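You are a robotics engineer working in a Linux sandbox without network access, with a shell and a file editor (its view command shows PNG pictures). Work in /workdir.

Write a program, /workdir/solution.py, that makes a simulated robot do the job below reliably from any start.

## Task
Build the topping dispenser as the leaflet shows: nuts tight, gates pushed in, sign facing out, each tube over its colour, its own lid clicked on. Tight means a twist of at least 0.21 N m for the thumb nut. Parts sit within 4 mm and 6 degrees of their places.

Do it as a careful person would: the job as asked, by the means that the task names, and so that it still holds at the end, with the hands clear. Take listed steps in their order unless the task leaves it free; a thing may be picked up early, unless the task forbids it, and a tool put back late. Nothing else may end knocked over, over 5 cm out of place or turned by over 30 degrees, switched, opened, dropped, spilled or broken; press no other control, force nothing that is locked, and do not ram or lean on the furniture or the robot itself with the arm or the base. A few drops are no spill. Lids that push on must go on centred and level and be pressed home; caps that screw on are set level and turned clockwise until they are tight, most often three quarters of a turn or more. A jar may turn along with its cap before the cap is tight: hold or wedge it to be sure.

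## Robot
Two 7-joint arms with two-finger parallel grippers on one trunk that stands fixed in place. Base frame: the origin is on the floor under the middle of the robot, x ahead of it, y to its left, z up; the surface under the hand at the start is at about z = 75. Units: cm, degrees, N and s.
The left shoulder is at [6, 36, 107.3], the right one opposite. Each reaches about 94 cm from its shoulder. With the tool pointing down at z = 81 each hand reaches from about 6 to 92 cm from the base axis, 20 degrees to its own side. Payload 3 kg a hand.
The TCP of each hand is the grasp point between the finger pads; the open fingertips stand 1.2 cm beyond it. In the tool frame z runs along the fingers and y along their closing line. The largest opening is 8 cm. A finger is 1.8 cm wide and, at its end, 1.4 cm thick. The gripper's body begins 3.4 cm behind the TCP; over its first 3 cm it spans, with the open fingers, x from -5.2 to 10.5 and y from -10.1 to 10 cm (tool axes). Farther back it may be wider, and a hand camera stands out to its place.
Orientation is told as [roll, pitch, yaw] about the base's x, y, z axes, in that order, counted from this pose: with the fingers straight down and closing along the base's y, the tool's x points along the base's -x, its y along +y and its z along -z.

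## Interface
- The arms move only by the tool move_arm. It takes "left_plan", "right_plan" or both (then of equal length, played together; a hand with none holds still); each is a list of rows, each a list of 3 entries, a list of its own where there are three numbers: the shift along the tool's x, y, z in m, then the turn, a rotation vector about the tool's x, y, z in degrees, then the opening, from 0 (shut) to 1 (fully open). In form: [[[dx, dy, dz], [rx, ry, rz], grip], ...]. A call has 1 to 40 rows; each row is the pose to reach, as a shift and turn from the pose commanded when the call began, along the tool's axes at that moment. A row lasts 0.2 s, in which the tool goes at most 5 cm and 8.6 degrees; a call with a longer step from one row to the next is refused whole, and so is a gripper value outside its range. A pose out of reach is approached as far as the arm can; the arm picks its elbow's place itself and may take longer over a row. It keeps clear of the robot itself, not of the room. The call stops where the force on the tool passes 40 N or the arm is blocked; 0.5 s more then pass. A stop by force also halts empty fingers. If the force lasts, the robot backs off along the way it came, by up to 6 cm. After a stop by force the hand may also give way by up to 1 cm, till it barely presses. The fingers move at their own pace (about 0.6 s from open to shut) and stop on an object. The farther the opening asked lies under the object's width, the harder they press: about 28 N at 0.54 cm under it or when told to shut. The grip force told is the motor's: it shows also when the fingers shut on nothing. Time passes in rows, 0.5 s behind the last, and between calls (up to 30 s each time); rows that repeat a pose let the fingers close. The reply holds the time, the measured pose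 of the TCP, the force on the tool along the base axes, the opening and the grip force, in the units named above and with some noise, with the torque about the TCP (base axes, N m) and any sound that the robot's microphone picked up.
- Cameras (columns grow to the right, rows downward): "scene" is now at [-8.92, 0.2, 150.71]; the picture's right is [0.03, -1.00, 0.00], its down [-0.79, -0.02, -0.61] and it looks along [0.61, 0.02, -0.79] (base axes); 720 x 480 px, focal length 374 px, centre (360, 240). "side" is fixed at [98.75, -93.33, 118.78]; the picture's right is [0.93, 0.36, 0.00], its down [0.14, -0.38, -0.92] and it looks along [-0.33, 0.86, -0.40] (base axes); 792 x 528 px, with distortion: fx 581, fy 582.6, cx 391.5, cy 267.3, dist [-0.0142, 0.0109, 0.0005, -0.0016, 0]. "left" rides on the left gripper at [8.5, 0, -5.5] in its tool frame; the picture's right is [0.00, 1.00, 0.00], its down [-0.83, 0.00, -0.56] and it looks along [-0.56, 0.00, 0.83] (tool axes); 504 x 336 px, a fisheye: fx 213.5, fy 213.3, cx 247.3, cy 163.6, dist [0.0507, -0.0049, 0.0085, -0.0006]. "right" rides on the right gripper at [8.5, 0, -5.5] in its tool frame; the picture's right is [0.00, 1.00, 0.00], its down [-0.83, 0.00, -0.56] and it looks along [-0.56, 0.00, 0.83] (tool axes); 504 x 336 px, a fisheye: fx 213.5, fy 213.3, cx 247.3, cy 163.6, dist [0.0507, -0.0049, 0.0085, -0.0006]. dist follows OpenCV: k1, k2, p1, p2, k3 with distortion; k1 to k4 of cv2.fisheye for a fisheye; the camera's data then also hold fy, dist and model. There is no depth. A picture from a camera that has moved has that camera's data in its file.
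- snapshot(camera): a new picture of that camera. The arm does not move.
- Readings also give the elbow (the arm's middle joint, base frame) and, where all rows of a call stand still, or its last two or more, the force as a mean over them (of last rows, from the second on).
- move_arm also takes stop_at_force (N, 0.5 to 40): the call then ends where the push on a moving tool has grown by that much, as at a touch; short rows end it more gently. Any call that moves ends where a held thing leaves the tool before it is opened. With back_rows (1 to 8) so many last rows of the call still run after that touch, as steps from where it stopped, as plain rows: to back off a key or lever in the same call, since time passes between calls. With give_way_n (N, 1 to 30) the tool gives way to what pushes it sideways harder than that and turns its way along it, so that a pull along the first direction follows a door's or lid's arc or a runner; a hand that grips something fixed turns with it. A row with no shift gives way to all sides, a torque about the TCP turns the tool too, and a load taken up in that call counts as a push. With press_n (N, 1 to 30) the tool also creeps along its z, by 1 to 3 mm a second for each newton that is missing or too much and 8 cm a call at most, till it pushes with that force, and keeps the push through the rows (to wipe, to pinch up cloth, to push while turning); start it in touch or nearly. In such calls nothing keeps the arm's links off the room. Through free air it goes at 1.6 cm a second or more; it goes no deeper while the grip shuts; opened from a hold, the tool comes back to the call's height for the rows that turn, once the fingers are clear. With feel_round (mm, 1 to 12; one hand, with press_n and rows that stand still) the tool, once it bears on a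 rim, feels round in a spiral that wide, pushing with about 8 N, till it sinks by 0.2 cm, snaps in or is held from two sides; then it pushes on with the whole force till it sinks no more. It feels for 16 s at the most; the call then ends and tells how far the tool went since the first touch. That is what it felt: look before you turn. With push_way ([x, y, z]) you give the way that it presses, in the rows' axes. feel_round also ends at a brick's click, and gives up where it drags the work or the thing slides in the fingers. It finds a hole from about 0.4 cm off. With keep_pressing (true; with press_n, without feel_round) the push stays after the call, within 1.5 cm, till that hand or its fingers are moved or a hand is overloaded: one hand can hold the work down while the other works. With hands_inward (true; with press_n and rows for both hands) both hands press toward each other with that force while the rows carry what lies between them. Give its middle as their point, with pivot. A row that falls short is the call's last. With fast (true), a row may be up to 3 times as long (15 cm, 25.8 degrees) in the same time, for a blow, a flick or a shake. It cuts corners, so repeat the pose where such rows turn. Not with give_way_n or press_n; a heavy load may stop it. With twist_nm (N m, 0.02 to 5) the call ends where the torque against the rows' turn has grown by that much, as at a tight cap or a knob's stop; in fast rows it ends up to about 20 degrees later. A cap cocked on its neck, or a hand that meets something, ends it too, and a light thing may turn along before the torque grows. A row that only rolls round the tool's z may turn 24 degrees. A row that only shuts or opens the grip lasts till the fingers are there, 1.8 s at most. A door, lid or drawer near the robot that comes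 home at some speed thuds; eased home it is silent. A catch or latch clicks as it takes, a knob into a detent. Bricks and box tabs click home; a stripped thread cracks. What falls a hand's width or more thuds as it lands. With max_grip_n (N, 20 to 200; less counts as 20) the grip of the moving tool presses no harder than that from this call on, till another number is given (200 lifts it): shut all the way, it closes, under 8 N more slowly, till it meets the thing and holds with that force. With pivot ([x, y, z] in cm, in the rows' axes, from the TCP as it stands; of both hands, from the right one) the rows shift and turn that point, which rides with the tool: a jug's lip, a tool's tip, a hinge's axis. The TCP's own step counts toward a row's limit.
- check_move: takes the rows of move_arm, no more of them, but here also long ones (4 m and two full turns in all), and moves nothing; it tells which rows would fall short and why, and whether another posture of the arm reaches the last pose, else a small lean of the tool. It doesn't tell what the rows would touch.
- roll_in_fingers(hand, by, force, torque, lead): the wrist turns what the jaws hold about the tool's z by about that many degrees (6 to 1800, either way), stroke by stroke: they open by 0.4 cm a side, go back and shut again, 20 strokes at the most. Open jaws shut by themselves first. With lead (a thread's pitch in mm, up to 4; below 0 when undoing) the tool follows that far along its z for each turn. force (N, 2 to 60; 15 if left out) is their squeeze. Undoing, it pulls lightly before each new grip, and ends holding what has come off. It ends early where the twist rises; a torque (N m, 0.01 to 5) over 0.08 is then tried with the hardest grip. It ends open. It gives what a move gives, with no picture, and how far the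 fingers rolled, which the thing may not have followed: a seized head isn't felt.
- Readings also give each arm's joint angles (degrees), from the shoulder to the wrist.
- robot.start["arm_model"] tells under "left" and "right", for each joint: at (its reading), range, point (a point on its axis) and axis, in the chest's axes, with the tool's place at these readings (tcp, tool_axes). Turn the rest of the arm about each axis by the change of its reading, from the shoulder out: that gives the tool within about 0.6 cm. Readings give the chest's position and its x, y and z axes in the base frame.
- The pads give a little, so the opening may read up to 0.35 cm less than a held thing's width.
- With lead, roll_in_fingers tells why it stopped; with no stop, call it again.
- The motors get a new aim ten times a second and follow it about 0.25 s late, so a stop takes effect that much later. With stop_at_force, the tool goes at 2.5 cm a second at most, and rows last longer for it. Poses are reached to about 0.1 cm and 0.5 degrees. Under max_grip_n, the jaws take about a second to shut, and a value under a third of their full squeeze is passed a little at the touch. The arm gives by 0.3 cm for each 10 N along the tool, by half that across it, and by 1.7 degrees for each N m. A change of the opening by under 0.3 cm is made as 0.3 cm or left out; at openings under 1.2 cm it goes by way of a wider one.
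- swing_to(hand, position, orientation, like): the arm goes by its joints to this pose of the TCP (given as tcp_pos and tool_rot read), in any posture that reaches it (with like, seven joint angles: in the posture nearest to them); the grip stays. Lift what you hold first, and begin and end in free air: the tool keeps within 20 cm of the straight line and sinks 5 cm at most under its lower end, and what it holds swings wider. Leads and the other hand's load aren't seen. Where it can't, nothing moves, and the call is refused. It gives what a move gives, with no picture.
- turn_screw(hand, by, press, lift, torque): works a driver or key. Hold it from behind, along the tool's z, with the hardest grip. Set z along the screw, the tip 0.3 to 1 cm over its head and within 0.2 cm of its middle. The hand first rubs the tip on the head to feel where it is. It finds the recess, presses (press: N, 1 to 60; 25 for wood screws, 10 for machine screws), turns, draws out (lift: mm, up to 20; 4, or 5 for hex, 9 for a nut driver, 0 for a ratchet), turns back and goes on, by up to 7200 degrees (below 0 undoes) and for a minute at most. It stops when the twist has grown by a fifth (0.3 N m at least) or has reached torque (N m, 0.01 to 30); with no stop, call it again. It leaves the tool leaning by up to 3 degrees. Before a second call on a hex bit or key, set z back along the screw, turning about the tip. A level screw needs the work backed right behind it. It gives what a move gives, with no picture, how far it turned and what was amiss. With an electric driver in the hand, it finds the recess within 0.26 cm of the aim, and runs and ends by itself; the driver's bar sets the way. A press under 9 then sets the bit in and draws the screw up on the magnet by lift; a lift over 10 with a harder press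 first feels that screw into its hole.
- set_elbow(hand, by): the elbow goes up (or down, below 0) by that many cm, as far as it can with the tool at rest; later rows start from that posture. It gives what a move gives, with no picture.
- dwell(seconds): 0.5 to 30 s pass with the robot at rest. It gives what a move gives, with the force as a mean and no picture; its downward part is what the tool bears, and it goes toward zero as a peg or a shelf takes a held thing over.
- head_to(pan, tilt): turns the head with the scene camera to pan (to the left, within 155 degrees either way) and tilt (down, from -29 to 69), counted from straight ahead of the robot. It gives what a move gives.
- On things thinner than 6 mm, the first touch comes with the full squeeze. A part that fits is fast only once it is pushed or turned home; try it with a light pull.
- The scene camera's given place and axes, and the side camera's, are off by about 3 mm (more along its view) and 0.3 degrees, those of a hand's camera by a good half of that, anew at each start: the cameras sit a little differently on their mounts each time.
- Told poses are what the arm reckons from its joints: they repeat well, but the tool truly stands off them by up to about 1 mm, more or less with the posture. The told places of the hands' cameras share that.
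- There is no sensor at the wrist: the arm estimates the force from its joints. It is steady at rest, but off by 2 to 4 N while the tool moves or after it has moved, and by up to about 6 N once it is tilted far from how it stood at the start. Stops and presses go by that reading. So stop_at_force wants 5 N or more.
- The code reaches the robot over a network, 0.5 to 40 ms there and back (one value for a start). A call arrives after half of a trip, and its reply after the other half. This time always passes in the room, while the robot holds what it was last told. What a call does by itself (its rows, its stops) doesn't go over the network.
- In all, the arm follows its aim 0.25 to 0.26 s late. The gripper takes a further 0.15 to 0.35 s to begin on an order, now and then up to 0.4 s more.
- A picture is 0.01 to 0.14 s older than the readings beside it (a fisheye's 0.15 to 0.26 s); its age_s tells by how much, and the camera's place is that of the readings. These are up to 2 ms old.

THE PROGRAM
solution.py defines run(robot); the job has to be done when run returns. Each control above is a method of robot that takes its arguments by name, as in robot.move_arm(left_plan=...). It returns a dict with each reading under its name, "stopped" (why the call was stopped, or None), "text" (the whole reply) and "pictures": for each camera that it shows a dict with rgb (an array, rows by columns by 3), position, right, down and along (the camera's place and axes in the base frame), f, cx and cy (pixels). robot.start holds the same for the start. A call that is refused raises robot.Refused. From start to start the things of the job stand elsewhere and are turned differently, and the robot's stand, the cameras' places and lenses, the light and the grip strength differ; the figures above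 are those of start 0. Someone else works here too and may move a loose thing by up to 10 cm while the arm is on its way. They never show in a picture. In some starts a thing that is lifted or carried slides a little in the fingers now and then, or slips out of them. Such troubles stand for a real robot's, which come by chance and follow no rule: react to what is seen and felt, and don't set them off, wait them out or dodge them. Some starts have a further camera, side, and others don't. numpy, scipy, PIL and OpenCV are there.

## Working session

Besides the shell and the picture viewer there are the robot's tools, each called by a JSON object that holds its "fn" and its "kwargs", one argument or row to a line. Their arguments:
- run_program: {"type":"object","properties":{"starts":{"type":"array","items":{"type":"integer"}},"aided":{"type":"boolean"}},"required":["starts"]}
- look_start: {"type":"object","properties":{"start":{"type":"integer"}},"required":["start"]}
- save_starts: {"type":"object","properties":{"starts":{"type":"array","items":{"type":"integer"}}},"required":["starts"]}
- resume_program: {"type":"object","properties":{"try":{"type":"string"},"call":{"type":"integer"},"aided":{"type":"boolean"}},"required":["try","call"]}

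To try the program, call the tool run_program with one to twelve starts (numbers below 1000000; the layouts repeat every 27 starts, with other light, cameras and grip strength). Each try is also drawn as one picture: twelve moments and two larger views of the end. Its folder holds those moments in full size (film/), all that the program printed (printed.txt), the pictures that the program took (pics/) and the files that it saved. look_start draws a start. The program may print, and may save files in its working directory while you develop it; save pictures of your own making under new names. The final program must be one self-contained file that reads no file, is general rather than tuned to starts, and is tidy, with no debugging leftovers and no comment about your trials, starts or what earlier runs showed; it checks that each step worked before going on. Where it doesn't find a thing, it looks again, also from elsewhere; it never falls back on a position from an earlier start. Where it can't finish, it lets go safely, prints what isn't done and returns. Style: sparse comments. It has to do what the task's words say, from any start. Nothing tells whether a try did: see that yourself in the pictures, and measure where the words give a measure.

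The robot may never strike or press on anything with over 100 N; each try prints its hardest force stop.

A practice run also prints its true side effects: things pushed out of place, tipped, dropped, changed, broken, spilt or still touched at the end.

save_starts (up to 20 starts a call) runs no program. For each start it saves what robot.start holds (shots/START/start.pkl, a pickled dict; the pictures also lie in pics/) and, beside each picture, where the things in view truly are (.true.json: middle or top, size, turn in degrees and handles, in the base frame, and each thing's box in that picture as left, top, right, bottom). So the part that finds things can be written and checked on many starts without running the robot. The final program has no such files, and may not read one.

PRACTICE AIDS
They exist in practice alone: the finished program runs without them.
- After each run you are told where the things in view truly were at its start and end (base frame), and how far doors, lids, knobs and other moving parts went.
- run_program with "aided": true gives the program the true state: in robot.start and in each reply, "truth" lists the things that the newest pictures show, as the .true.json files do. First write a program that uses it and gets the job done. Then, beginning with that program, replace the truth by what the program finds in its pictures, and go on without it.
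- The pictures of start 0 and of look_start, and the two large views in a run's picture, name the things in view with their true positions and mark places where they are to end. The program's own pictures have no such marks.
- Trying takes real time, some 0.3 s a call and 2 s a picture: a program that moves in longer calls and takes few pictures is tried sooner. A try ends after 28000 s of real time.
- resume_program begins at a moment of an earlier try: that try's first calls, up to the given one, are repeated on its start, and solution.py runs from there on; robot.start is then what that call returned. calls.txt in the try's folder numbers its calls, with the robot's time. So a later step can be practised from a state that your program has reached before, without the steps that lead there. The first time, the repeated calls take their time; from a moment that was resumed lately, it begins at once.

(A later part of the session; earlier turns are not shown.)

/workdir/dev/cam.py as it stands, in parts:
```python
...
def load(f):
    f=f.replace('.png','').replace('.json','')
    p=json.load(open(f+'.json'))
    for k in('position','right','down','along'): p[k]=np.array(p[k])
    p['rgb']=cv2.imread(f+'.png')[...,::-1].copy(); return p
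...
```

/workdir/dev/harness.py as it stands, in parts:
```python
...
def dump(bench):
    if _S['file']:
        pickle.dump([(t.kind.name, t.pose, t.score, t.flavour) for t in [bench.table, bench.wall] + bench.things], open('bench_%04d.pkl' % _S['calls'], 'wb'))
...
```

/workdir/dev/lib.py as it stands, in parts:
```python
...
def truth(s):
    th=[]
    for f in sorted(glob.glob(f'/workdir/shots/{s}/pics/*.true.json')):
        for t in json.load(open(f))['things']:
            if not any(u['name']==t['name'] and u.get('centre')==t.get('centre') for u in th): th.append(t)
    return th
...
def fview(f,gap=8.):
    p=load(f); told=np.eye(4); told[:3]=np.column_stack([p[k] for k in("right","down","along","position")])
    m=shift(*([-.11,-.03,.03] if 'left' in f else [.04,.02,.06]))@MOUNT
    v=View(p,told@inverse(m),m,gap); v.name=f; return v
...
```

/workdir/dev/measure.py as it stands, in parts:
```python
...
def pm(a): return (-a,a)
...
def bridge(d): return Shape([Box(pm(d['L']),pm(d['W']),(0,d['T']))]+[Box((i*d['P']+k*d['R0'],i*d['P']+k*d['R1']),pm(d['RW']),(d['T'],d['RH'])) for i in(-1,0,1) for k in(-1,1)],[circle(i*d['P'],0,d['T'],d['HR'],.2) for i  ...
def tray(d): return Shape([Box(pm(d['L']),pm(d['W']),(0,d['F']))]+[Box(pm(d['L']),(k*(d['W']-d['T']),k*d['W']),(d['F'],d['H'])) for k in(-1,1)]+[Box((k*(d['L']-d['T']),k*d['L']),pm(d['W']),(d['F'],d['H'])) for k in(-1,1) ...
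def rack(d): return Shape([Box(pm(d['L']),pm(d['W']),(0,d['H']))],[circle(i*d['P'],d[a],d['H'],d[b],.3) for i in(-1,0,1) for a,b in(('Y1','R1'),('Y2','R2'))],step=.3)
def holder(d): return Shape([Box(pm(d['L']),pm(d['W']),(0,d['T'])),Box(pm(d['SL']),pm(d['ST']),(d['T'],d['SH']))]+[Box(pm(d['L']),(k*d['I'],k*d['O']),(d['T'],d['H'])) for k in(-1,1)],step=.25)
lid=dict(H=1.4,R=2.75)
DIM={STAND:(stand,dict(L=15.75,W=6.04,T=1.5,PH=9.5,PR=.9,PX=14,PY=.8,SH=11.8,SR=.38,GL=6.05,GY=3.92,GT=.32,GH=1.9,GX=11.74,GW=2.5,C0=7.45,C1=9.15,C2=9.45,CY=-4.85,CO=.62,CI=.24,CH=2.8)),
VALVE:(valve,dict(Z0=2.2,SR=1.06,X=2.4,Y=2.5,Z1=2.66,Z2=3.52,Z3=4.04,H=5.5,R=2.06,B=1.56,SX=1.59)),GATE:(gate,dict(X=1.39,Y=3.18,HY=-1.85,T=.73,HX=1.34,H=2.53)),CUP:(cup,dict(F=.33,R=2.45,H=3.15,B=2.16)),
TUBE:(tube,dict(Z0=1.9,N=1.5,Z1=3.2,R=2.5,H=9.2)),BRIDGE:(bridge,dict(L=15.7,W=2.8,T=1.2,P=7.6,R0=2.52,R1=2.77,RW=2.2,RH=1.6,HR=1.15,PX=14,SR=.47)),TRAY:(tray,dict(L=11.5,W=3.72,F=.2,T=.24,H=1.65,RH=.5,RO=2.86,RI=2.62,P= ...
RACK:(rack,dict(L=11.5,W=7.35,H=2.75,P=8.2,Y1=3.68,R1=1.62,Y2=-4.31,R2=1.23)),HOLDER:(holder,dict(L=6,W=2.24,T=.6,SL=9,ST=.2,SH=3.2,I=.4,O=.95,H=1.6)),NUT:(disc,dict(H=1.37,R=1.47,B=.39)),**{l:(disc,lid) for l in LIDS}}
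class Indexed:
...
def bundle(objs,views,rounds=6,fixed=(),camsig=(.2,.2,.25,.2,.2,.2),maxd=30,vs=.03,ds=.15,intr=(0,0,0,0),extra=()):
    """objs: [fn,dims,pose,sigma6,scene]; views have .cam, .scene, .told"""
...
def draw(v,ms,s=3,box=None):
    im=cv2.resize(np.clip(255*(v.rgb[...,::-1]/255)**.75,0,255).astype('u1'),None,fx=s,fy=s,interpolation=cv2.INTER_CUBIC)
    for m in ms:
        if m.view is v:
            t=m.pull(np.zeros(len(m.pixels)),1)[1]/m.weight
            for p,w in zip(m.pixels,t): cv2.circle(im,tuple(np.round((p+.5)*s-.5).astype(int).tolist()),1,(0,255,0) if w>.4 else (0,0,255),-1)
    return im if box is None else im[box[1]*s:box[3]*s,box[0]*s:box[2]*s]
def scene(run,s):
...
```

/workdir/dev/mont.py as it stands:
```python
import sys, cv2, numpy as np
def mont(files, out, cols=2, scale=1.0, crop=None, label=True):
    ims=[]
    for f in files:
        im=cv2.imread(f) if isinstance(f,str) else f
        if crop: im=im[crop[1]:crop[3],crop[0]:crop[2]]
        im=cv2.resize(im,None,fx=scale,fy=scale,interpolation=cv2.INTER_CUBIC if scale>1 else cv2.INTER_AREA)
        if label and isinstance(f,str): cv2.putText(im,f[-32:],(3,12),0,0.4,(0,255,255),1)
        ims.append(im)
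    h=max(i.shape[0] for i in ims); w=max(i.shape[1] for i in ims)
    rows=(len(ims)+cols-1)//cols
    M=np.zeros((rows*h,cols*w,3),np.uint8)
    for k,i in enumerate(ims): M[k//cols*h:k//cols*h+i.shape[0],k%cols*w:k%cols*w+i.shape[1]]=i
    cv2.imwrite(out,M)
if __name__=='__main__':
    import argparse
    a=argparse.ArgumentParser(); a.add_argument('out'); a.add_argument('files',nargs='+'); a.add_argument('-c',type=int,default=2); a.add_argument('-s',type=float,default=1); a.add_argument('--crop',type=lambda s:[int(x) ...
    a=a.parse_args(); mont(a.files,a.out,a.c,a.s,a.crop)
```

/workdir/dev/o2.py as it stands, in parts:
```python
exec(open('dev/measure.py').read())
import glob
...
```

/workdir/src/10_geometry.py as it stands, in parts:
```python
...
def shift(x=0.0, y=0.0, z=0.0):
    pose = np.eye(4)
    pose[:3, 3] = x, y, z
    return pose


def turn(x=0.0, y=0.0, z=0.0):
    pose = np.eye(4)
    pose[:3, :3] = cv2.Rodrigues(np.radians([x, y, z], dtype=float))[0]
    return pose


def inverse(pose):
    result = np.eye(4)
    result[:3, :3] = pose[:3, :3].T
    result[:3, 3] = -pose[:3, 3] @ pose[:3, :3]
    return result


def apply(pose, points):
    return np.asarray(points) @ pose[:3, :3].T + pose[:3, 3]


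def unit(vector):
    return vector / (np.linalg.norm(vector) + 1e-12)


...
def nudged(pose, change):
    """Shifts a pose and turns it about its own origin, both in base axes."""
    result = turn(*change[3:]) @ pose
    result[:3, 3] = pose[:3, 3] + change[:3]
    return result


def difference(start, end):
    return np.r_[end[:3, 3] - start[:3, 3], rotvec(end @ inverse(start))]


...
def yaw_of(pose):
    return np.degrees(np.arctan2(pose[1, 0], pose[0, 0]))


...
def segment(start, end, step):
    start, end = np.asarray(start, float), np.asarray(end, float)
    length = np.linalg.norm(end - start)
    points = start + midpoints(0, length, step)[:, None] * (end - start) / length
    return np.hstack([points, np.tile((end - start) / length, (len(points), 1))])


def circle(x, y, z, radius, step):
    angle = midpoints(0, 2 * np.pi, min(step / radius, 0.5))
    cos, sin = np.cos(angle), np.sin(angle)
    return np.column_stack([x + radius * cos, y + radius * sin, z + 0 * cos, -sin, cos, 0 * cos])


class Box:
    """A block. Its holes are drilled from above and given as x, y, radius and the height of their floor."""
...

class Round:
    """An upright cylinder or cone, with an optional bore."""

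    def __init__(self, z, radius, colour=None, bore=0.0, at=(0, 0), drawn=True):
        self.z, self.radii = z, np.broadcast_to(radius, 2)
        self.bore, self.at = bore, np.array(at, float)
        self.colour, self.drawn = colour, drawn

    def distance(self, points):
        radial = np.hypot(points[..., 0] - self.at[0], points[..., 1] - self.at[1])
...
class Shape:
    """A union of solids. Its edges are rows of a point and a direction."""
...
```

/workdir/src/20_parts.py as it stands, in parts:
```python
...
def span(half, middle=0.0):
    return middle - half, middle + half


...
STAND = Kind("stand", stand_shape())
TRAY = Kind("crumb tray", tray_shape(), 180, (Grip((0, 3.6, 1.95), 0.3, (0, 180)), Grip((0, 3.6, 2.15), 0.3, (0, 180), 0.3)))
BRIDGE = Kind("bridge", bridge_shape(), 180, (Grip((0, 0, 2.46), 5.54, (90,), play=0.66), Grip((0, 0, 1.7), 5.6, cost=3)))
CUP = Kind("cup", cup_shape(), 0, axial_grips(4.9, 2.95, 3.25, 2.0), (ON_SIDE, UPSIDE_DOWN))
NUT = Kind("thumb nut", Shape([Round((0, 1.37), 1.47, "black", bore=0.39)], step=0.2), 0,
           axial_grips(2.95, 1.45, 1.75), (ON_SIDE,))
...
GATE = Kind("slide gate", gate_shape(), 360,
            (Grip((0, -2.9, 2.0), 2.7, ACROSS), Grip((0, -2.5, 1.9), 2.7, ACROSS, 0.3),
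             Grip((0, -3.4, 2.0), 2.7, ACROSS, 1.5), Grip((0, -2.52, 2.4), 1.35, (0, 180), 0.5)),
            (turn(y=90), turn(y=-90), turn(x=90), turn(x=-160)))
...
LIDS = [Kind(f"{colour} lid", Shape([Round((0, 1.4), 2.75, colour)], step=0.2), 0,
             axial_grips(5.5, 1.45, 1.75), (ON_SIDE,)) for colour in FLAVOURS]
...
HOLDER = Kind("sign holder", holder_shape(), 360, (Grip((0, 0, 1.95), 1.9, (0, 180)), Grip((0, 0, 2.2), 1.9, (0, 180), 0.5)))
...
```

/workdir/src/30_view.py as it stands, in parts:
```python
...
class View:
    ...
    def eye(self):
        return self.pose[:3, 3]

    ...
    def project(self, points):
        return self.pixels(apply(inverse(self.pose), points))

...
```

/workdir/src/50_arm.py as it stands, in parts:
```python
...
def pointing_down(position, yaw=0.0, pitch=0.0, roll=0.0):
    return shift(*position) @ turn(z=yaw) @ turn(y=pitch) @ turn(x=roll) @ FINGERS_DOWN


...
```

View /tmp/m.png

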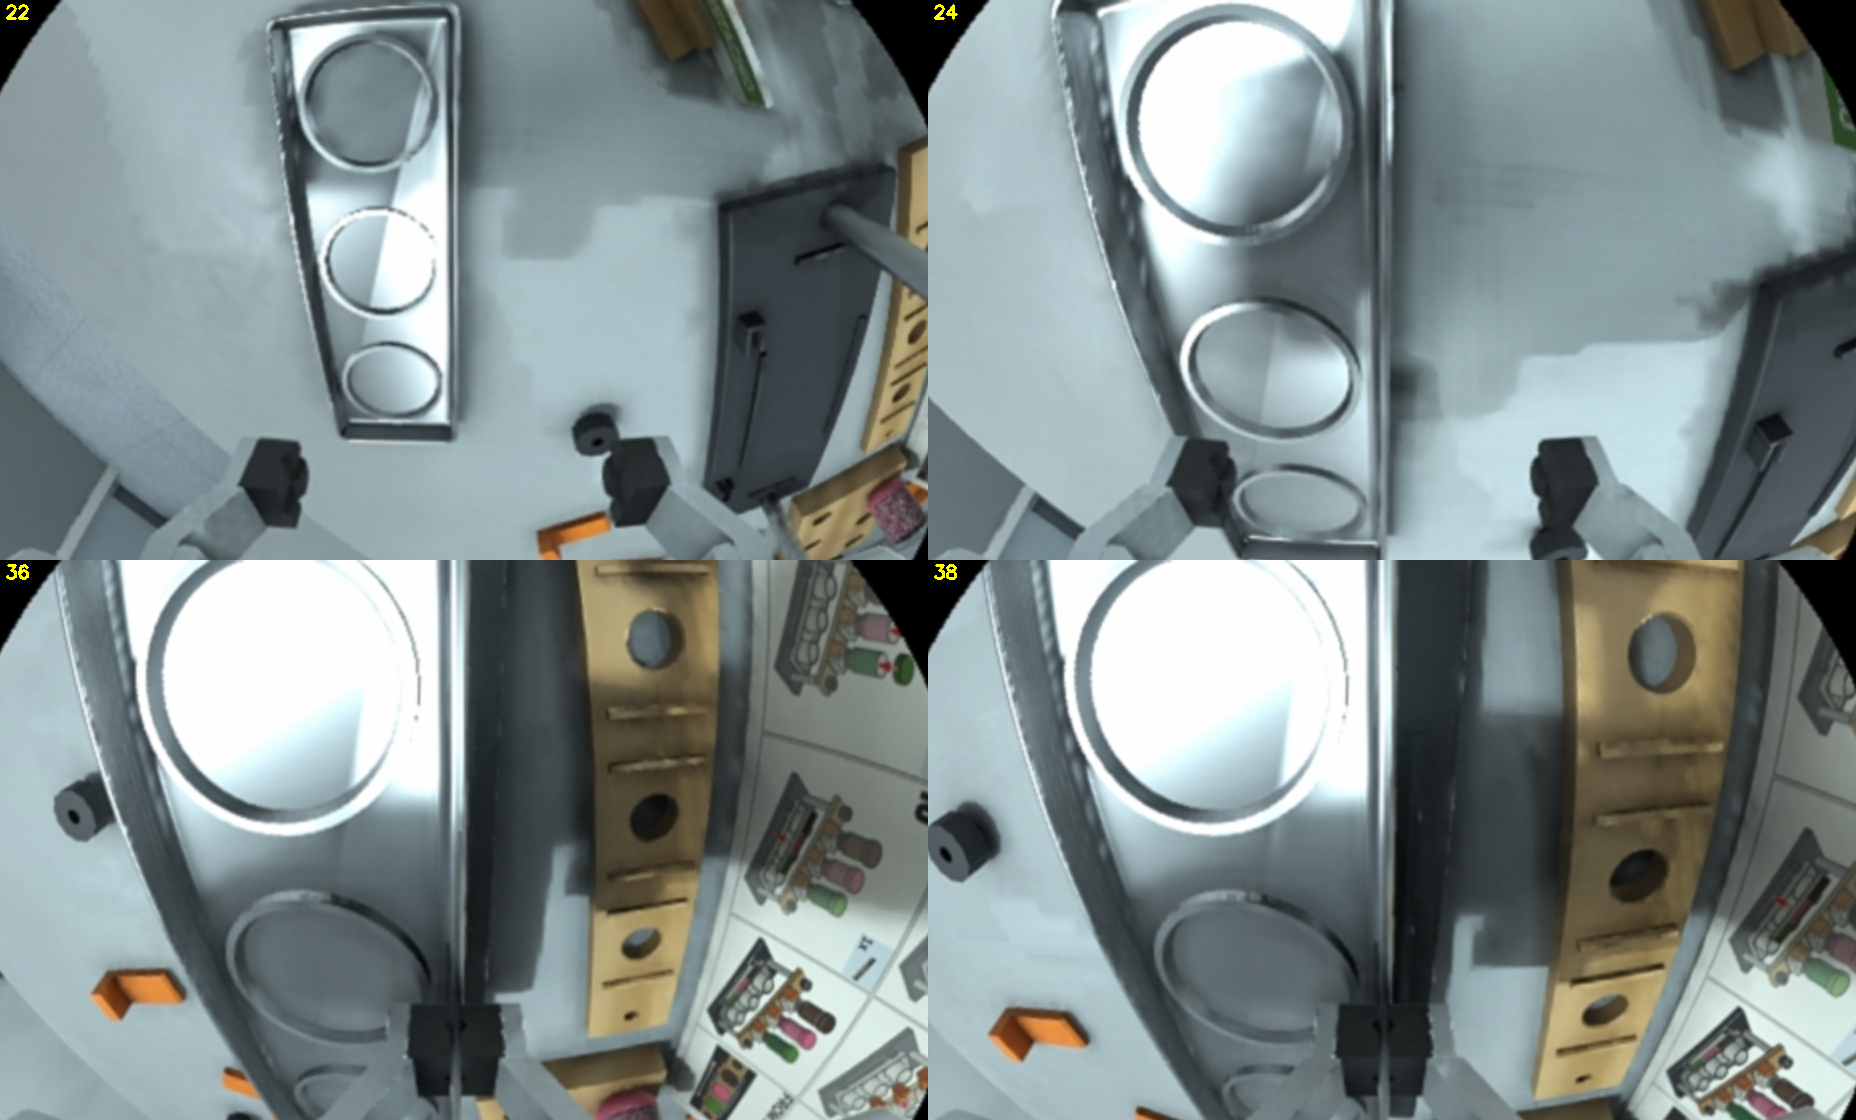

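```bash
cd /workdir && python - <<'EOF'
exec(open('dev/lib.py').read())
seen=set()
for t in truth(10):
    if t['name'] not in seen: print(t); seen.add(t['name'])
print(json.load(open(glob.glob('shots/10/pics/*.true.json')[0])).keys())
EOF
ls runs/005_start17/pics/*t.png | wc -l; ls runs/00[67]_start5/pics/*t.png | wc -l
```

```text
{'name': 'dispenser stand', 'centre': [63.2, 7.4, 80.9], 'size': [31.6, 12.2, 11.8], 'yaw': 80.0, 'tilt': 0, 'foot_top_z': [75.0, 86.8], 'box': [81, 92, 307, 206]}
{'name': 'crumb tray', 'centre': [82.8, -14.1, 75.8], 'size': [23.2, 7.6, 1.7], 'yaw': -119.0, 'tilt': 0, 'foot_top_z': [75.0, 76.7], 'box': [79, 188, 173, 239]}
{'name': 'dispenser bridge', 'centre': [50.0, 8.4, 75.8], 'size': [31.4, 5.6, 1.6], 'yaw': 90.0, 'tilt': 0, 'foot_top_z': [75.0, 76.6], 'box': [89, 41, 323, 94]}
{'name': 'topping sign', 'centre': [65.3, -22.8, 76.9], 'size': [18.0, 0.4, 2.6], 'yaw': 98.0, 'tilt': 0, 'foot_top_z': [75.6, 78.2], 'box': [34, 151, 90, 171]}
{'name': 'topping cup', 'centre': [59.7, -37.4, 76.6], 'size': [4.9, 4.9, 3.2], 'yaw': -138.0, 'tilt': 0, 'foot_top_z': [75.0, 78.2], 'box': [0, 125, 25, 153]}
{'name': 'valve body', 'centre': [72.6, 47.6, 77.7], 'size': [4.8, 5.0, 5.5], 'yaw': -49.0, 'tilt': 0, 'foot_top_z': [75.0, 80.5], 'box': [390, 178, 420, 212]}
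{'name': 'slide gate', 'centre': [80.0, 28.8, 76.3], 'size': [2.8, 6.4, 2.6], 'yaw': -125.0, 'tilt': 0, 'foot_top_z': [75.0, 77.6], 'box': [298, 203, 330, 227]}
{'name': 'chocolate chip tube', 'centre': [49.7, 60.7, 79.6], 'size': [5.0, 5.0, 9.2], 'yaw': 16.0, 'tilt': 0, 'foot_top_z': [75.0, 84.2], 'box': [471, 77, 505, 121]}
{'name': 'sprinkle tube', 'centre': [50.0, 31.2, 80.3], 'size': [5.0, 5.0, 9.2], 'yaw': 90.0, 'tilt': 0, 'foot_top_z': [75.7, 84.9], 'box': [353, 49, 422, 110]}
{'name': 'pistachio tube', 'centre': [69.7, 33.9, 79.6], 'size': [5.0, 5.0, 9.2], 'yaw': -69.0, 'tilt': 0, 'foot_top_z': [75.0, 84.2], 'box': [339, 169, 383, 223]}
dict_keys(['time_s', 'things'])
40
17
```

```bash
cd /workdir && python - <<'EOF'
import re
p='src/10_geometry.py'; s=open(p).read()
s=s.replace('''class Round:
    """An upright''','''class Bead(Box):
    """A level rod with a round section."""

    def edges(self, step):
        return []

    def flanks(self, eye, step):
        radius = (self.high - self.low).min() / 2
        line = segment(self.low + radius, self.high - radius, step)
        across = np.r_[unit(np.cross(line[0, 3:], eye - line[0, :3])), 0, 0, 0]
        return [line + radius * across, line - radius * across]


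class Round:
    """An upright''')
open(p,'w').write(s)
p='dev/measure.py'; s=open(p).read()
s=re.sub(r"def tray\(d\).*\n","""def tray(d):
    s=[Box(pm(d['L']+d['T']),pm(d['W']+d['T']),(0,d['F']))]
    for k in(-1,1): s+=[Box(pm(d['L']+d['T']),span(d['T'],k*d['W']),(d['F'],d['H'])),Box(span(d['T'],k*d['L']),pm(d['W']+d['T']),(d['F'],d['H'])),Bead(pm(d['L']+d['B']),span(d['B'],k*d['W']),span(d['B'],d['H'])),Bead(span(d['B'],k*d['L']),pm(d['W']+d['B']),span(d['B'],d['H']))]
    return Shape(s+[Round((d['F'],d['RH']),d['RO'],bore=d['RI'],at=(i*d['P'],0)) for i in(-1,0,1)],step=.3)
""",s,1)
s=s.replace("dict(L=11.5,W=3.72,F=.2,T=.24,H=1.65,RH=.5,RO=2.86,RI=2.62,P=7.6)","dict(L=11.42,W=3.62,F=.2,T=.1,B=.17,H=1.5,RH=.5,RO=2.86,RI=2.62,P=7.6)")
s=s.replace("NUT:(disc,dict(H=1.37","NUT:(disc,dict(H=1.6")
s+='''
def scene17():
    views=[]
    for f in sorted(glob.glob('/workdir/runs/005_start17/pics/*t.png')):
        if 0<int(f.split('/')[-1][:3])<135: v=fview(f); v.told=v.pose; v.cam='17'+f.split('_')[-1][:4]; v.scene=17; views.append(v)
    Q=lambda x,y,yaw=0:shift(x,y,75)@turn(z=yaw)
    L=[(STAND,Q(61.7,-4.7,-95.3)),(VALVE,Q(34.5,-7.5,102)),(VALVE,Q(59,-42.2,-58)),(GATE,Q(49.5,-10.3,-171)),(CUP,Q(45.5,1.1)),(CUP,Q(49.8,16.7)),(TUBE,Q(51.9,-26.9)),(BRIDGE,Q(76.5,-1.7,-85.3)),(TRAY,Q(42.8,35.3,69)),(HOLDER,Q(58.3,28.9,-117)),(NUT,Q(50.9,-36.8)),(LIDS[0],Q(75.7,46))]
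    return views,[[*DIM[k],p,[.4,.4,.01,0,0,2 if k.period else 0],17] for k,p in L],[]
'''
open(p,'w').write(s)
EOF
cat > dev/m2.py <<'EOF'
exec(open('/workdir/dev/measure.py').read())
if sys.argv[1]=='a':
    views,objs,extra=[a+b+c for a,b,c in zip(scene('014_start10',10),scene('014_start20',20),scene17())]
    views+=scene('013_start10',10)[0][12:14]
else: views,objs,extra=scene17()
ms=bundle(objs,views,extra=extra,maxd=28,rounds=7)
pickle.dump(({v.name:v.pose for v in views},[(o[0].__name__,o[4],o[-1]) for o in objs]),open('/tmp/b%s.pkl'%sys.argv[1],'wb'))
if sys.argv[1]=='a':
    g=lambda n:[v for v in views if n in v.name][0]
    mont([draw(views[-1],ms,2),draw(g('17/pics/060_'),ms,2),draw(g('17/pics/084_'),ms,2),draw(g('17/pics/013_'),ms,2)],'/tmp/m.png',2)
EOF
(python dev/m2.py a > /tmp/o0.txt 2>&1 &  python dev/m2.py b > /tmp/o1.txt 2>&1; wait); cat /tmp/o0.txt /tmp/o1.txt
```

```text
10left [-0.026 -0.132  0.01  -0.168  0.092 -0.1    0.     0.     0.     0.   ]
10right [-0.032 -0.061 -0.249 -0.142  0.191  0.077  0.     0.     0.     0.   ]
17left [-0.122 -0.18   0.221 -0.267  0.014 -0.132  0.     0.     0.     0.   ]
17righ [ 0.128  0.035 -0.114  0.037  0.036 -0.108  0.     0.     0.     0.   ]
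20left [ 0.074 -0.036 -0.114 -0.082  0.056 -0.169  0.     0.     0.     0.   ]
20right [-0.065  0.045 -0.199 -0.008  0.054  0.103  0.     0.     0.     0.   ]
view shifts rms [0.027 0.033 0.027] q 0.542
stand (63.23 7.36 75.00|79.8 t0.0) q 0.68 L=15.71 W=6.01 T=1.48 PH=9.35 PR=0.88 PX=14.00 PY=0.74 SH=11.67 SR=0.36 GL=6.03 GY=3.90 GT=0.34 GH=1.52 GX=11.71 GW=2.52 C0=7.42 C1=9.07 C2=9.36 CY=-4.88 CO=0.62 CI=0.30 CH=2.81
rack (53.93 39.44 75.00|89.9 t0.0) q 0.80 L=11.50 W=7.00 H=2.72 P=8.19 Y1=3.99 R1=1.64 Y2=-4.03 R2=1.26
bridge (49.98 8.46 75.00|89.9 t0.0) q 0.77 L=15.70 W=2.80 T=1.13 P=7.53 R0=2.58 R1=2.74 RW=2.19 RH=1.49 HR=1.15 PX=13.99 SR=0.43
holder (65.25 -22.86 74.99|97.7 t0.0) q 0.74 L=5.98 W=2.19 T=0.52 SL=8.96 ST=0.20 SH=3.13 I=0.26 O=0.93 H=1.47
tray (82.71 -14.12 75.00|60.5 t0.0) q 0.62 L=11.20 W=3.53 F=0.30 T=0.09 B=0.16 H=1.54 RH=0.38 RO=2.87 RI=2.60 P=7.61
disc (44.16 -41.81 75.00|0.0 t0.0) q 0.81 H=1.35 R=2.79
cup (59.56 -37.42 75.00|0.0 t0.0) q 0.73 F=0.41 R=2.43 H=3.12 B=2.18
valve (57.79 57.23 75.01|176.2 t0.0) q 0.68 Z0=2.17 SR=1.05 X=2.41 Y=2.48 Z1=2.67 Z2=3.51 Z3=4.04 H=5.45 R=2.05 B=1.62 SX=1.59
gate (37.86 46.38 75.00|-149.1 t0.0) q 0.00 X=1.40 Y=3.17 HY=-1.88 T=0.70 HX=1.35 H=2.50
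tube (49.72 60.81 75.00|0.0 t0.0) q 0.62 Z0=1.83 N=1.46 Z1=2.99 R=2.46 H=9.17
disc (77.33 2.31 75.00|-0.0 t0.0) q 0.74 H=1.72 R=1.44 B=0.37
stand (61.71 5.88 75.01|86.3 t0.0) q 0.66 
bridge (49.59 8.96 75.00|89.5 t0.0) q 0.75 
tray (85.49 -11.38 75.00|174.3 t0.0) q 0.64 
stand (61.60 -4.78 75.01|-95.4 t0.0) q 0.66 
bridge (76.47 -1.80 75.00|-85.1 t0.0) q 0.77 
tray (42.83 35.04 75.01|69.5 t0.0) q 0.55 
17left [-0.029 -0.121  0.047 -0.006  0.274 -0.232  0.     0.     0.     0.   ]
17righ [ 0.12   0.081 -0.144  0.047  0.028 -0.129  0.     0.     0.     0.   ]
view shifts rms [0.037 0.044 0.032] q 0.504
stand (61.60 -4.80 74.99|-95.3 t0.0) q 0.63 L=15.73 W=6.03 T=1.53 PH=9.47 PR=0.87 PX=14.00 PY=0.74 SH=11.75 SR=0.38 GL=6.02 GY=3.95 GT=0.13 GH=2.12 GX=11.77 GW=2.50 C0=7.43 C1=9.12 C2=9.12 CY=-4.86 CO=0.62 CI=0.25 CH=2.87
valve (34.45 -7.55 75.00|101.8 t0.0) q 0.70 Z0=2.22 SR=1.02 X=2.41 Y=2.50 Z1=2.71 Z2=3.57 Z3=4.08 H=5.49 R=2.06 B=1.56 SX=1.59
gate (49.48 -10.36 75.01|-170.9 t0.0) q 0.75 X=1.39 Y=3.18 HY=-1.86 T=0.75 HX=1.33 H=2.54
cup (45.52 1.06 75.02|0.0 t0.0) q 0.65 F=0.34 R=2.44 H=3.14 B=2.17
tube (52.15 -27.43 75.00|0.0 t0.0) q 0.58 Z0=1.89 N=1.64 Z1=3.14 R=2.49 H=9.09
bridge (76.53 -1.79 75.00|-85.1 t0.0) q 0.77 L=15.72 W=2.81 T=1.14 P=7.55 R0=2.62 R1=2.72 RW=2.17 RH=1.51 HR=1.15 PX=14.04 SR=0.43
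tray (42.66 35.15 75.00|69.5 t0.0) q 0.54 L=11.35 W=3.45 F=0.45 T=0.01 B=0.12 H=1.80 RH=0.56 RO=2.86 RI=2.61 P=7.59
holder (58.33 28.83 75.01|-117.2 t0.0) q 0.68 L=5.97 W=2.20 T=0.51 SL=8.90 ST=0.25 SH=3.16 I=0.41 O=0.94 H=1.62
disc (50.87 -36.77 75.00|0.0 t0.0) q 0.73 H=1.44 R=1.47 B=0.39
disc (75.39 45.89 75.00|0.0 t0.0) q 0.71 H=1.37 R=2.78<stdin>:21: DeprecationWarning: 'count' is passed as positional argument
```

View /tmp/m.png

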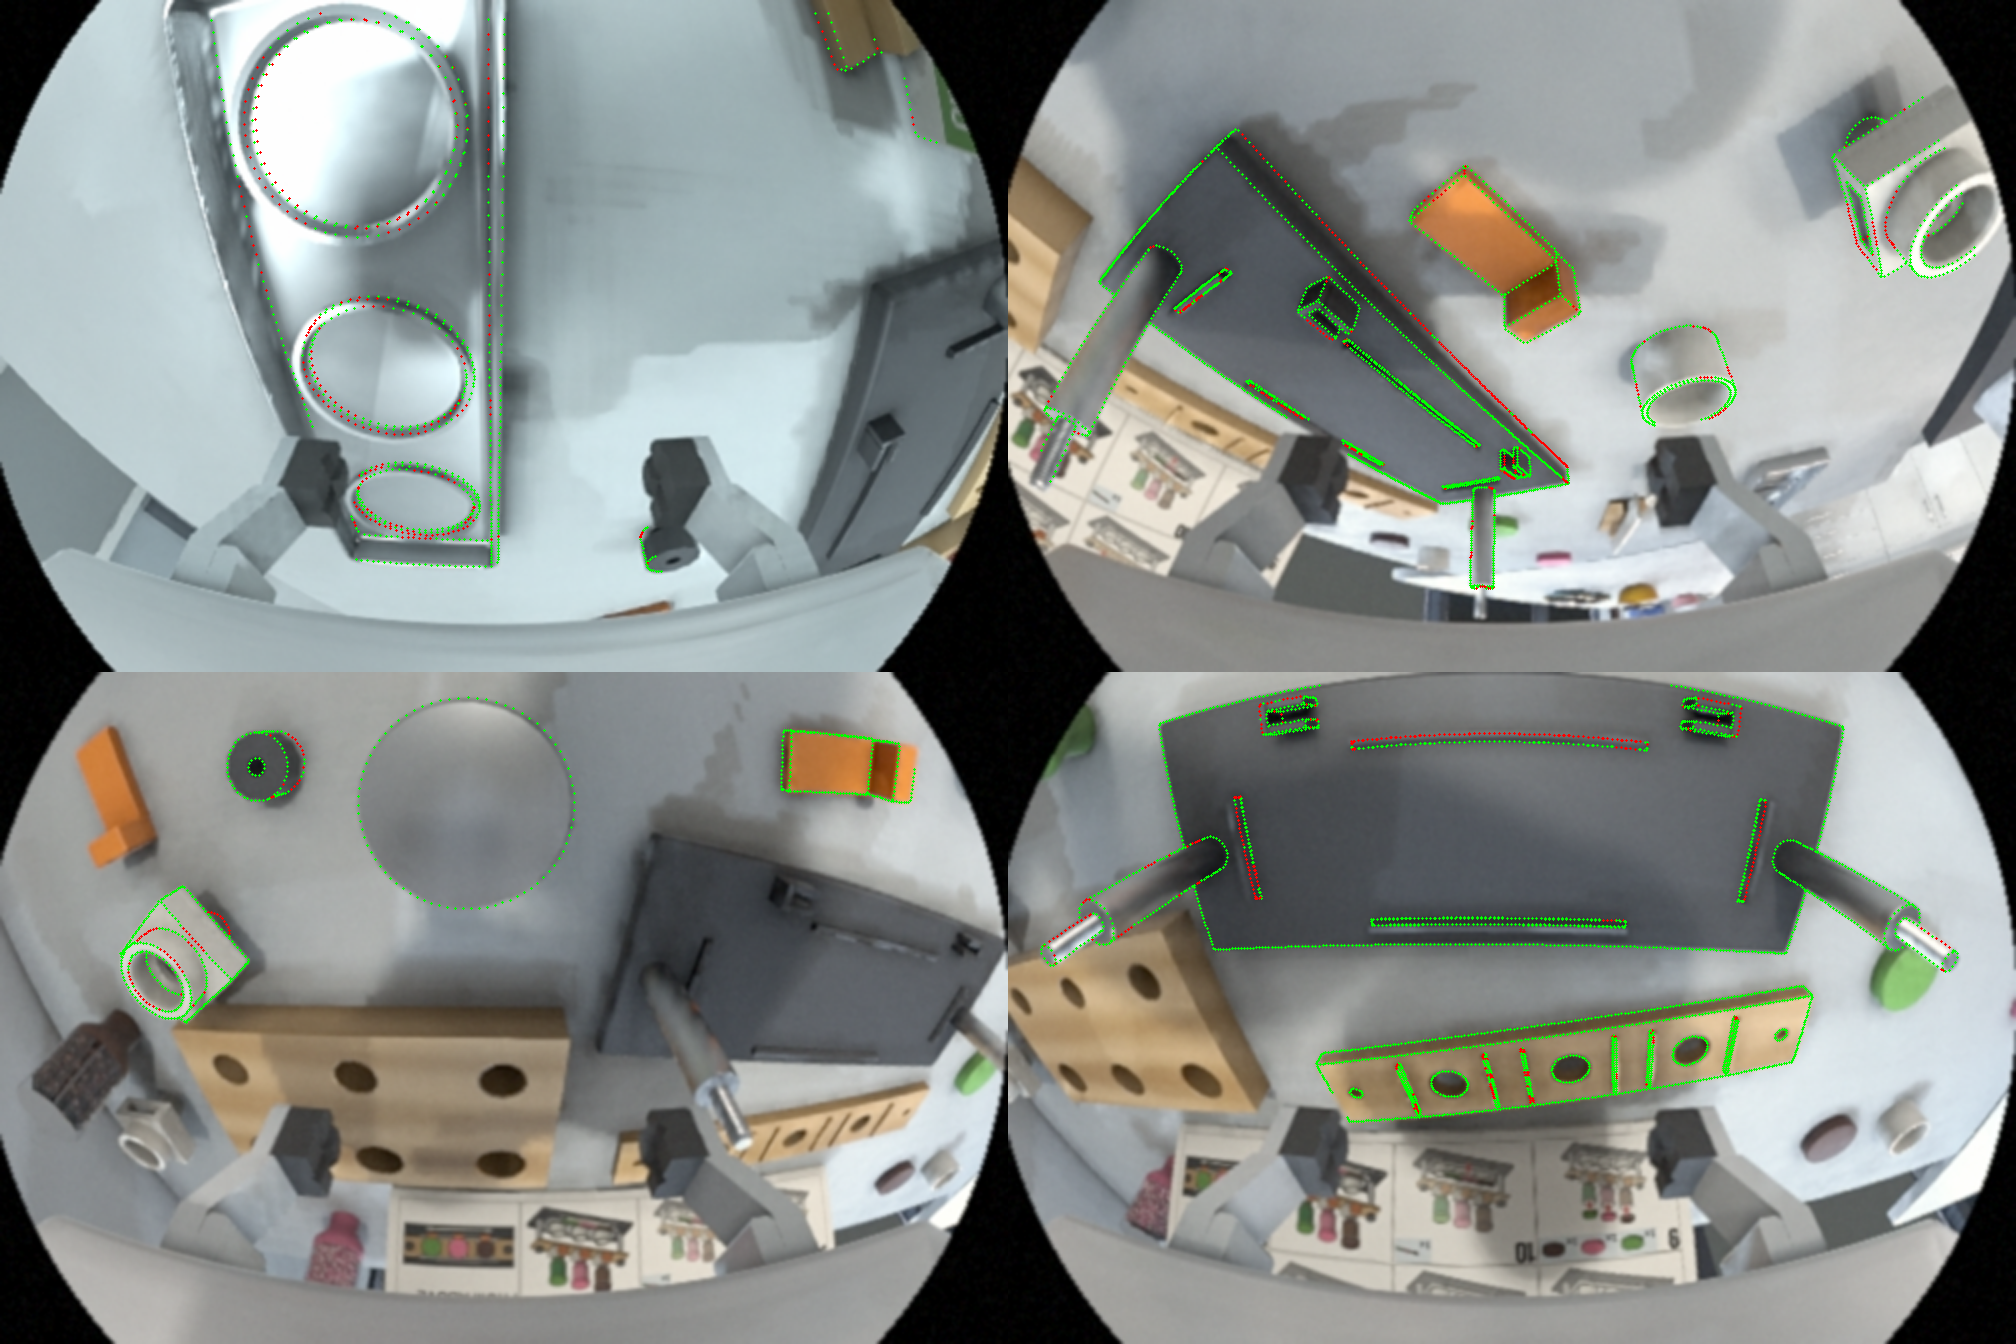

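```bash
cd /workdir && cat >> dev/lib.py <<'EOF'
def grid(v,pose,axis,at,a0,a1,b0,b1,s,gamma=1.,tick=1.):
    i,j={'z':(0,1),'y':(0,2),'x':(1,2)}[axis]; a,b=np.meshgrid(np.arange(a0,a1,1/s),np.arange(b1,b0,-1/s)); Q=np.full(a.shape+(3,),float(at)); Q[...,i]=a; Q[...,j]=b
    im=cv2.remap(v.rgb[...,::-1].copy(),v.project(apply(pose,Q)).astype('f4'),None,cv2.INTER_CUBIC); im=(255*np.clip(im/255,0,1)**gamma).astype('u1')
    A,B=[np.arange(np.ceil(l/tick)*tick,h,tick) for l,h in((a0,a1),(b0,b1))]
    for a in A:
        for b in B: cv2.circle(im,(int(round((a-a0)*s)),int(round((b1-b)*s))),1,(0,0,255),-1)
        cv2.putText(im,'%g'%a,(int((a-a0)*s)-4,10),0,0.35,(0,0,255))
    for b in B: cv2.putText(im,'%g'%b,(0,int((b1-b)*s)+3),0,0.35,(0,0,255))
    return im
EOF
cat > /tmp/t1.py <<'EOF'
exec(open('/workdir/dev/measure.py').read())
V=scene('013_start10',10)[0]
for v in V: v.pose=v.told@nudged(np.eye(4),np.array([-0.035,-0.062,-0.245,-0.16,0.21,0.06]))
T=shift(82.78,-14.12,75)@turn(z=60.6)
H=V[14].tool@inverse(pointing_down((79.60,-12.18,77.19),yaw_of(V[13].tool)+180))@T
print(apply(inverse(T),V[13].eye),apply(inverse(H),V[14].eye))
mont([grid(V[13],T,'z',.45,-12.5,0,-5,5,70,1.3,.5),grid(V[13],T,'z',1.55,-12.5,0,-5,5,70,1,.5),grid(V[14],H,'z',.45,-12.5,0,-5,5,70,1.3,.5),grid(V[12],T,'z',1.55,-12.5,0,-5,5,70,1,.5)],'/tmp/m.png',2)
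EOF
python /tmp/t1.py
```

```text
[-8.85  3.71 10.8 ] [-8.62  3.71  7.82]
```

View /tmp/m.png

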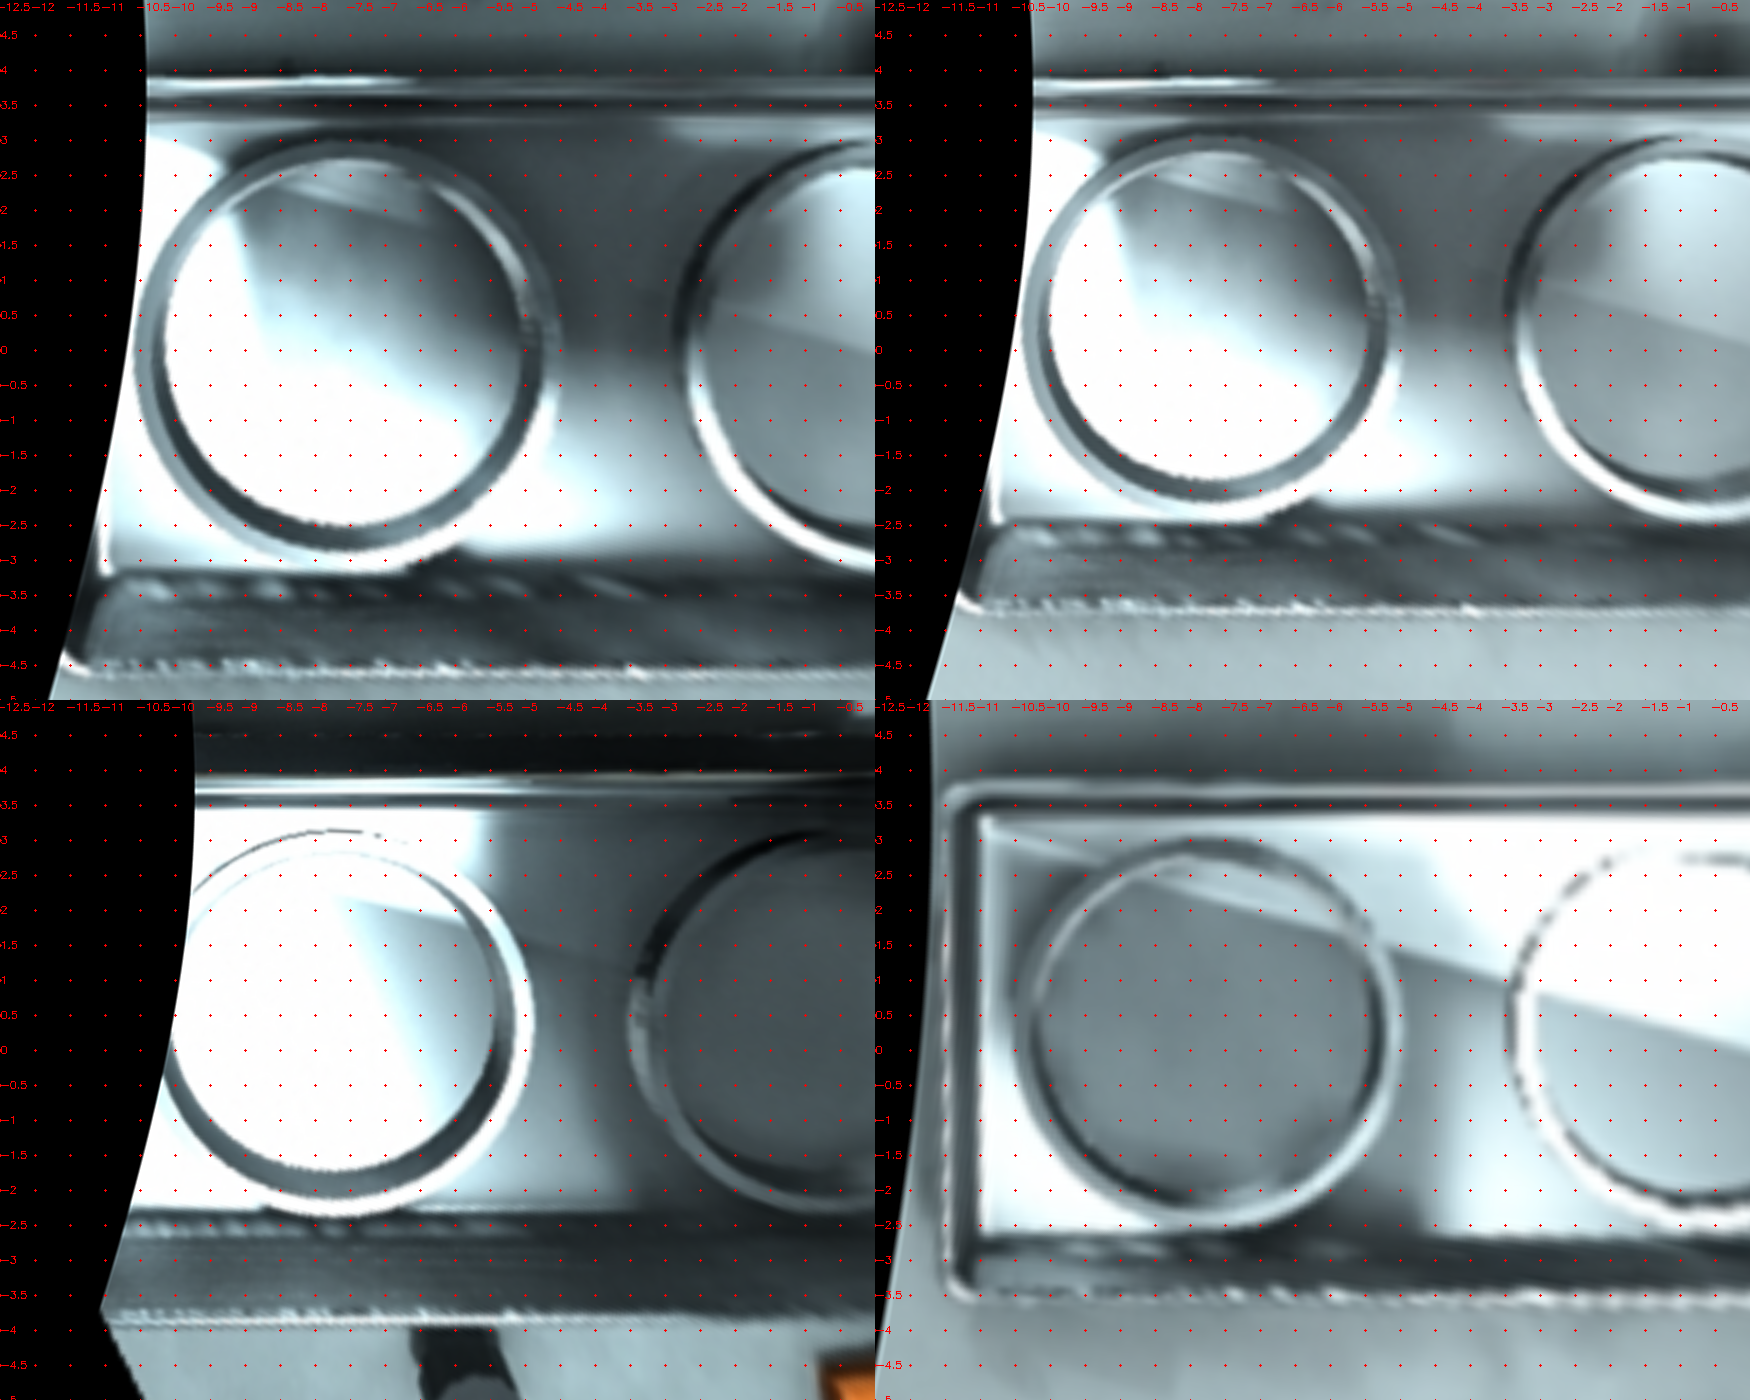

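```bash
cd /workdir && python - <<'EOF'
import re
p='src/10_geometry.py'; s=open(p).read()
s=s[:s.index('class Bead')]+s[s.index('class Round:'):]
open(p,'w').write(s)
p='dev/measure.py'; s=open(p).read()
s=s[:s.index('def tray(d)')]+'''def rect(a,b,z): return [segment((a*i,b*j,z),(-a*j,b*i,z),.3) for i in(-1,1) for j in(-1,1)]
def tray(d):
    s=[Box(pm(11.2),pm(3.4),(0,d['F']),drawn=False)]
    for k in(-1,1):
        for o,z in((.42,(.2,.7)),(.55,(.7,1.2)),(.66,(1.2,1.6))): s+=[Box(pm(10.8+o),span(.05,k*(3+o)),z,drawn=False),Box(span(.05,k*(10.8+o)),pm(3+o),z,drawn=False)]
    return Shape(s+[Round((d['F'],d['RH']),d['RO'],bore=d['RI'],at=(i*d['P'],0)) for i in(-1,0,1)],rect(d['L'],d['W'],d['H'])+rect(d['LF'],d['WF'],d['F'])+rect(d['L']-d['T'],d['W']-d['T'],d['H']),step=.3)
'''+s[s.index('def rack(d)'):]
s=re.sub(r"\(tray,dict\(.*?\)\)","(tray,dict(L=11.6,W=3.8,H=1.68,T=.2,LF=11.1,WF=3.33,F=.2,RH=.75,RO=2.95,RI=2.65,P=7.6))",s)
open(p,'w').write(s)
EOF
cat > /tmp/t1.py <<'EOF'
exec(open('/workdir/dev/measure.py').read())
views=scene('014_start10',10)[0]+scene('014_start20',20)[0]+scene17()[0]
B=pickle.load(open('/tmp/ba.pkl','rb'))[0]
for v in views: v.told=B[v.name]
V=scene('013_start10',10)[0]
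for v in V: v.told=v.told@nudged(np.eye(4),np.array([-0.035,-0.062,-0.245,-0.16,0.21,0.06]))
T=shift(82.78,-14.12,75)@turn(z=60.6)
G=pointing_down((79.60,-12.18,77.19),yaw_of(V[13].tool)+180)
H=V[14].tool@inverse(G)@T@shift(0,3.7,1.5)@turn(x=12)@shift(0,-3.7,-1.5); V[14].scene=99
views+=V[12:15]
for rh in(.6,.9):
    d=dict(DIM[TRAY][1],RH=rh); S=[.2,.2,.01,0,0,1]
    objs=[[tray,d,T,S,10],[tray,d,shift(85.5,-11.4,75)@turn(z=174.6),S,20],[tray,d,shift(42.8,35.3,75)@turn(z=69.3),S,17],[tray,d,H,[.2,.2,.2,3,1,1],99]]
    ms=bundle(objs,views,camsig=[.01]*6,maxd=33,rounds=7,vs=.02)
    print('hold',difference(np.eye(4),inverse(objs[3][-1])@V[14].tool@inverse(G)@T),apply(inverse(objs[3][-1]),V[14].tool[:3,3]))
mont([draw(v,ms,2,(20,0,320,290)) for v in V[12:15]],'/tmp/m.png',3)
EOF
python /tmp/t1.py | grep -v '^[12][07][lr]'
```

```text
view shifts rms [0.012 0.01  0.014] q 0.458
tray (82.68 -14.13 75.02|60.5 t0.0) q 0.67 L=11.33 W=3.55 H=1.57 T=0.00 LF=11.14 WF=3.33 F=0.28 RH=0.68 RO=2.92 RI=2.68 P=7.58
tray (85.53 -11.45 74.99|174.6 t0.0) q 0.68 
tray (42.88 34.98 74.99|69.0 t0.0) q 0.57 
tray (62.14 7.07 84.34|79.4 t9.7) q 0.59 
hold [ 0.31 -0.37  0.17 -9.52 -0.36  0.32] [0.4  3.67 1.72]
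view shifts rms [0.012 0.012 0.015] q 0.474
tray (82.71 -14.15 75.01|60.5 t0.0) q 0.66 L=11.52 W=3.75 H=1.55 T=0.20 LF=11.09 WF=3.27 F=0.29 RH=0.74 RO=2.93 RI=2.67 P=7.57
tray (85.48 -11.45 75.00|174.5 t0.0) q 0.66 
tray (42.86 35.00 74.99|69.3 t0.0) q 0.57 
tray (62.36 7.25 83.80|79.6 t3.9) q 0.64 
hold [ 0.08 -0.17  0.66 -3.73 -0.51  0.09] [0.18 3.69 2.6 ]
```

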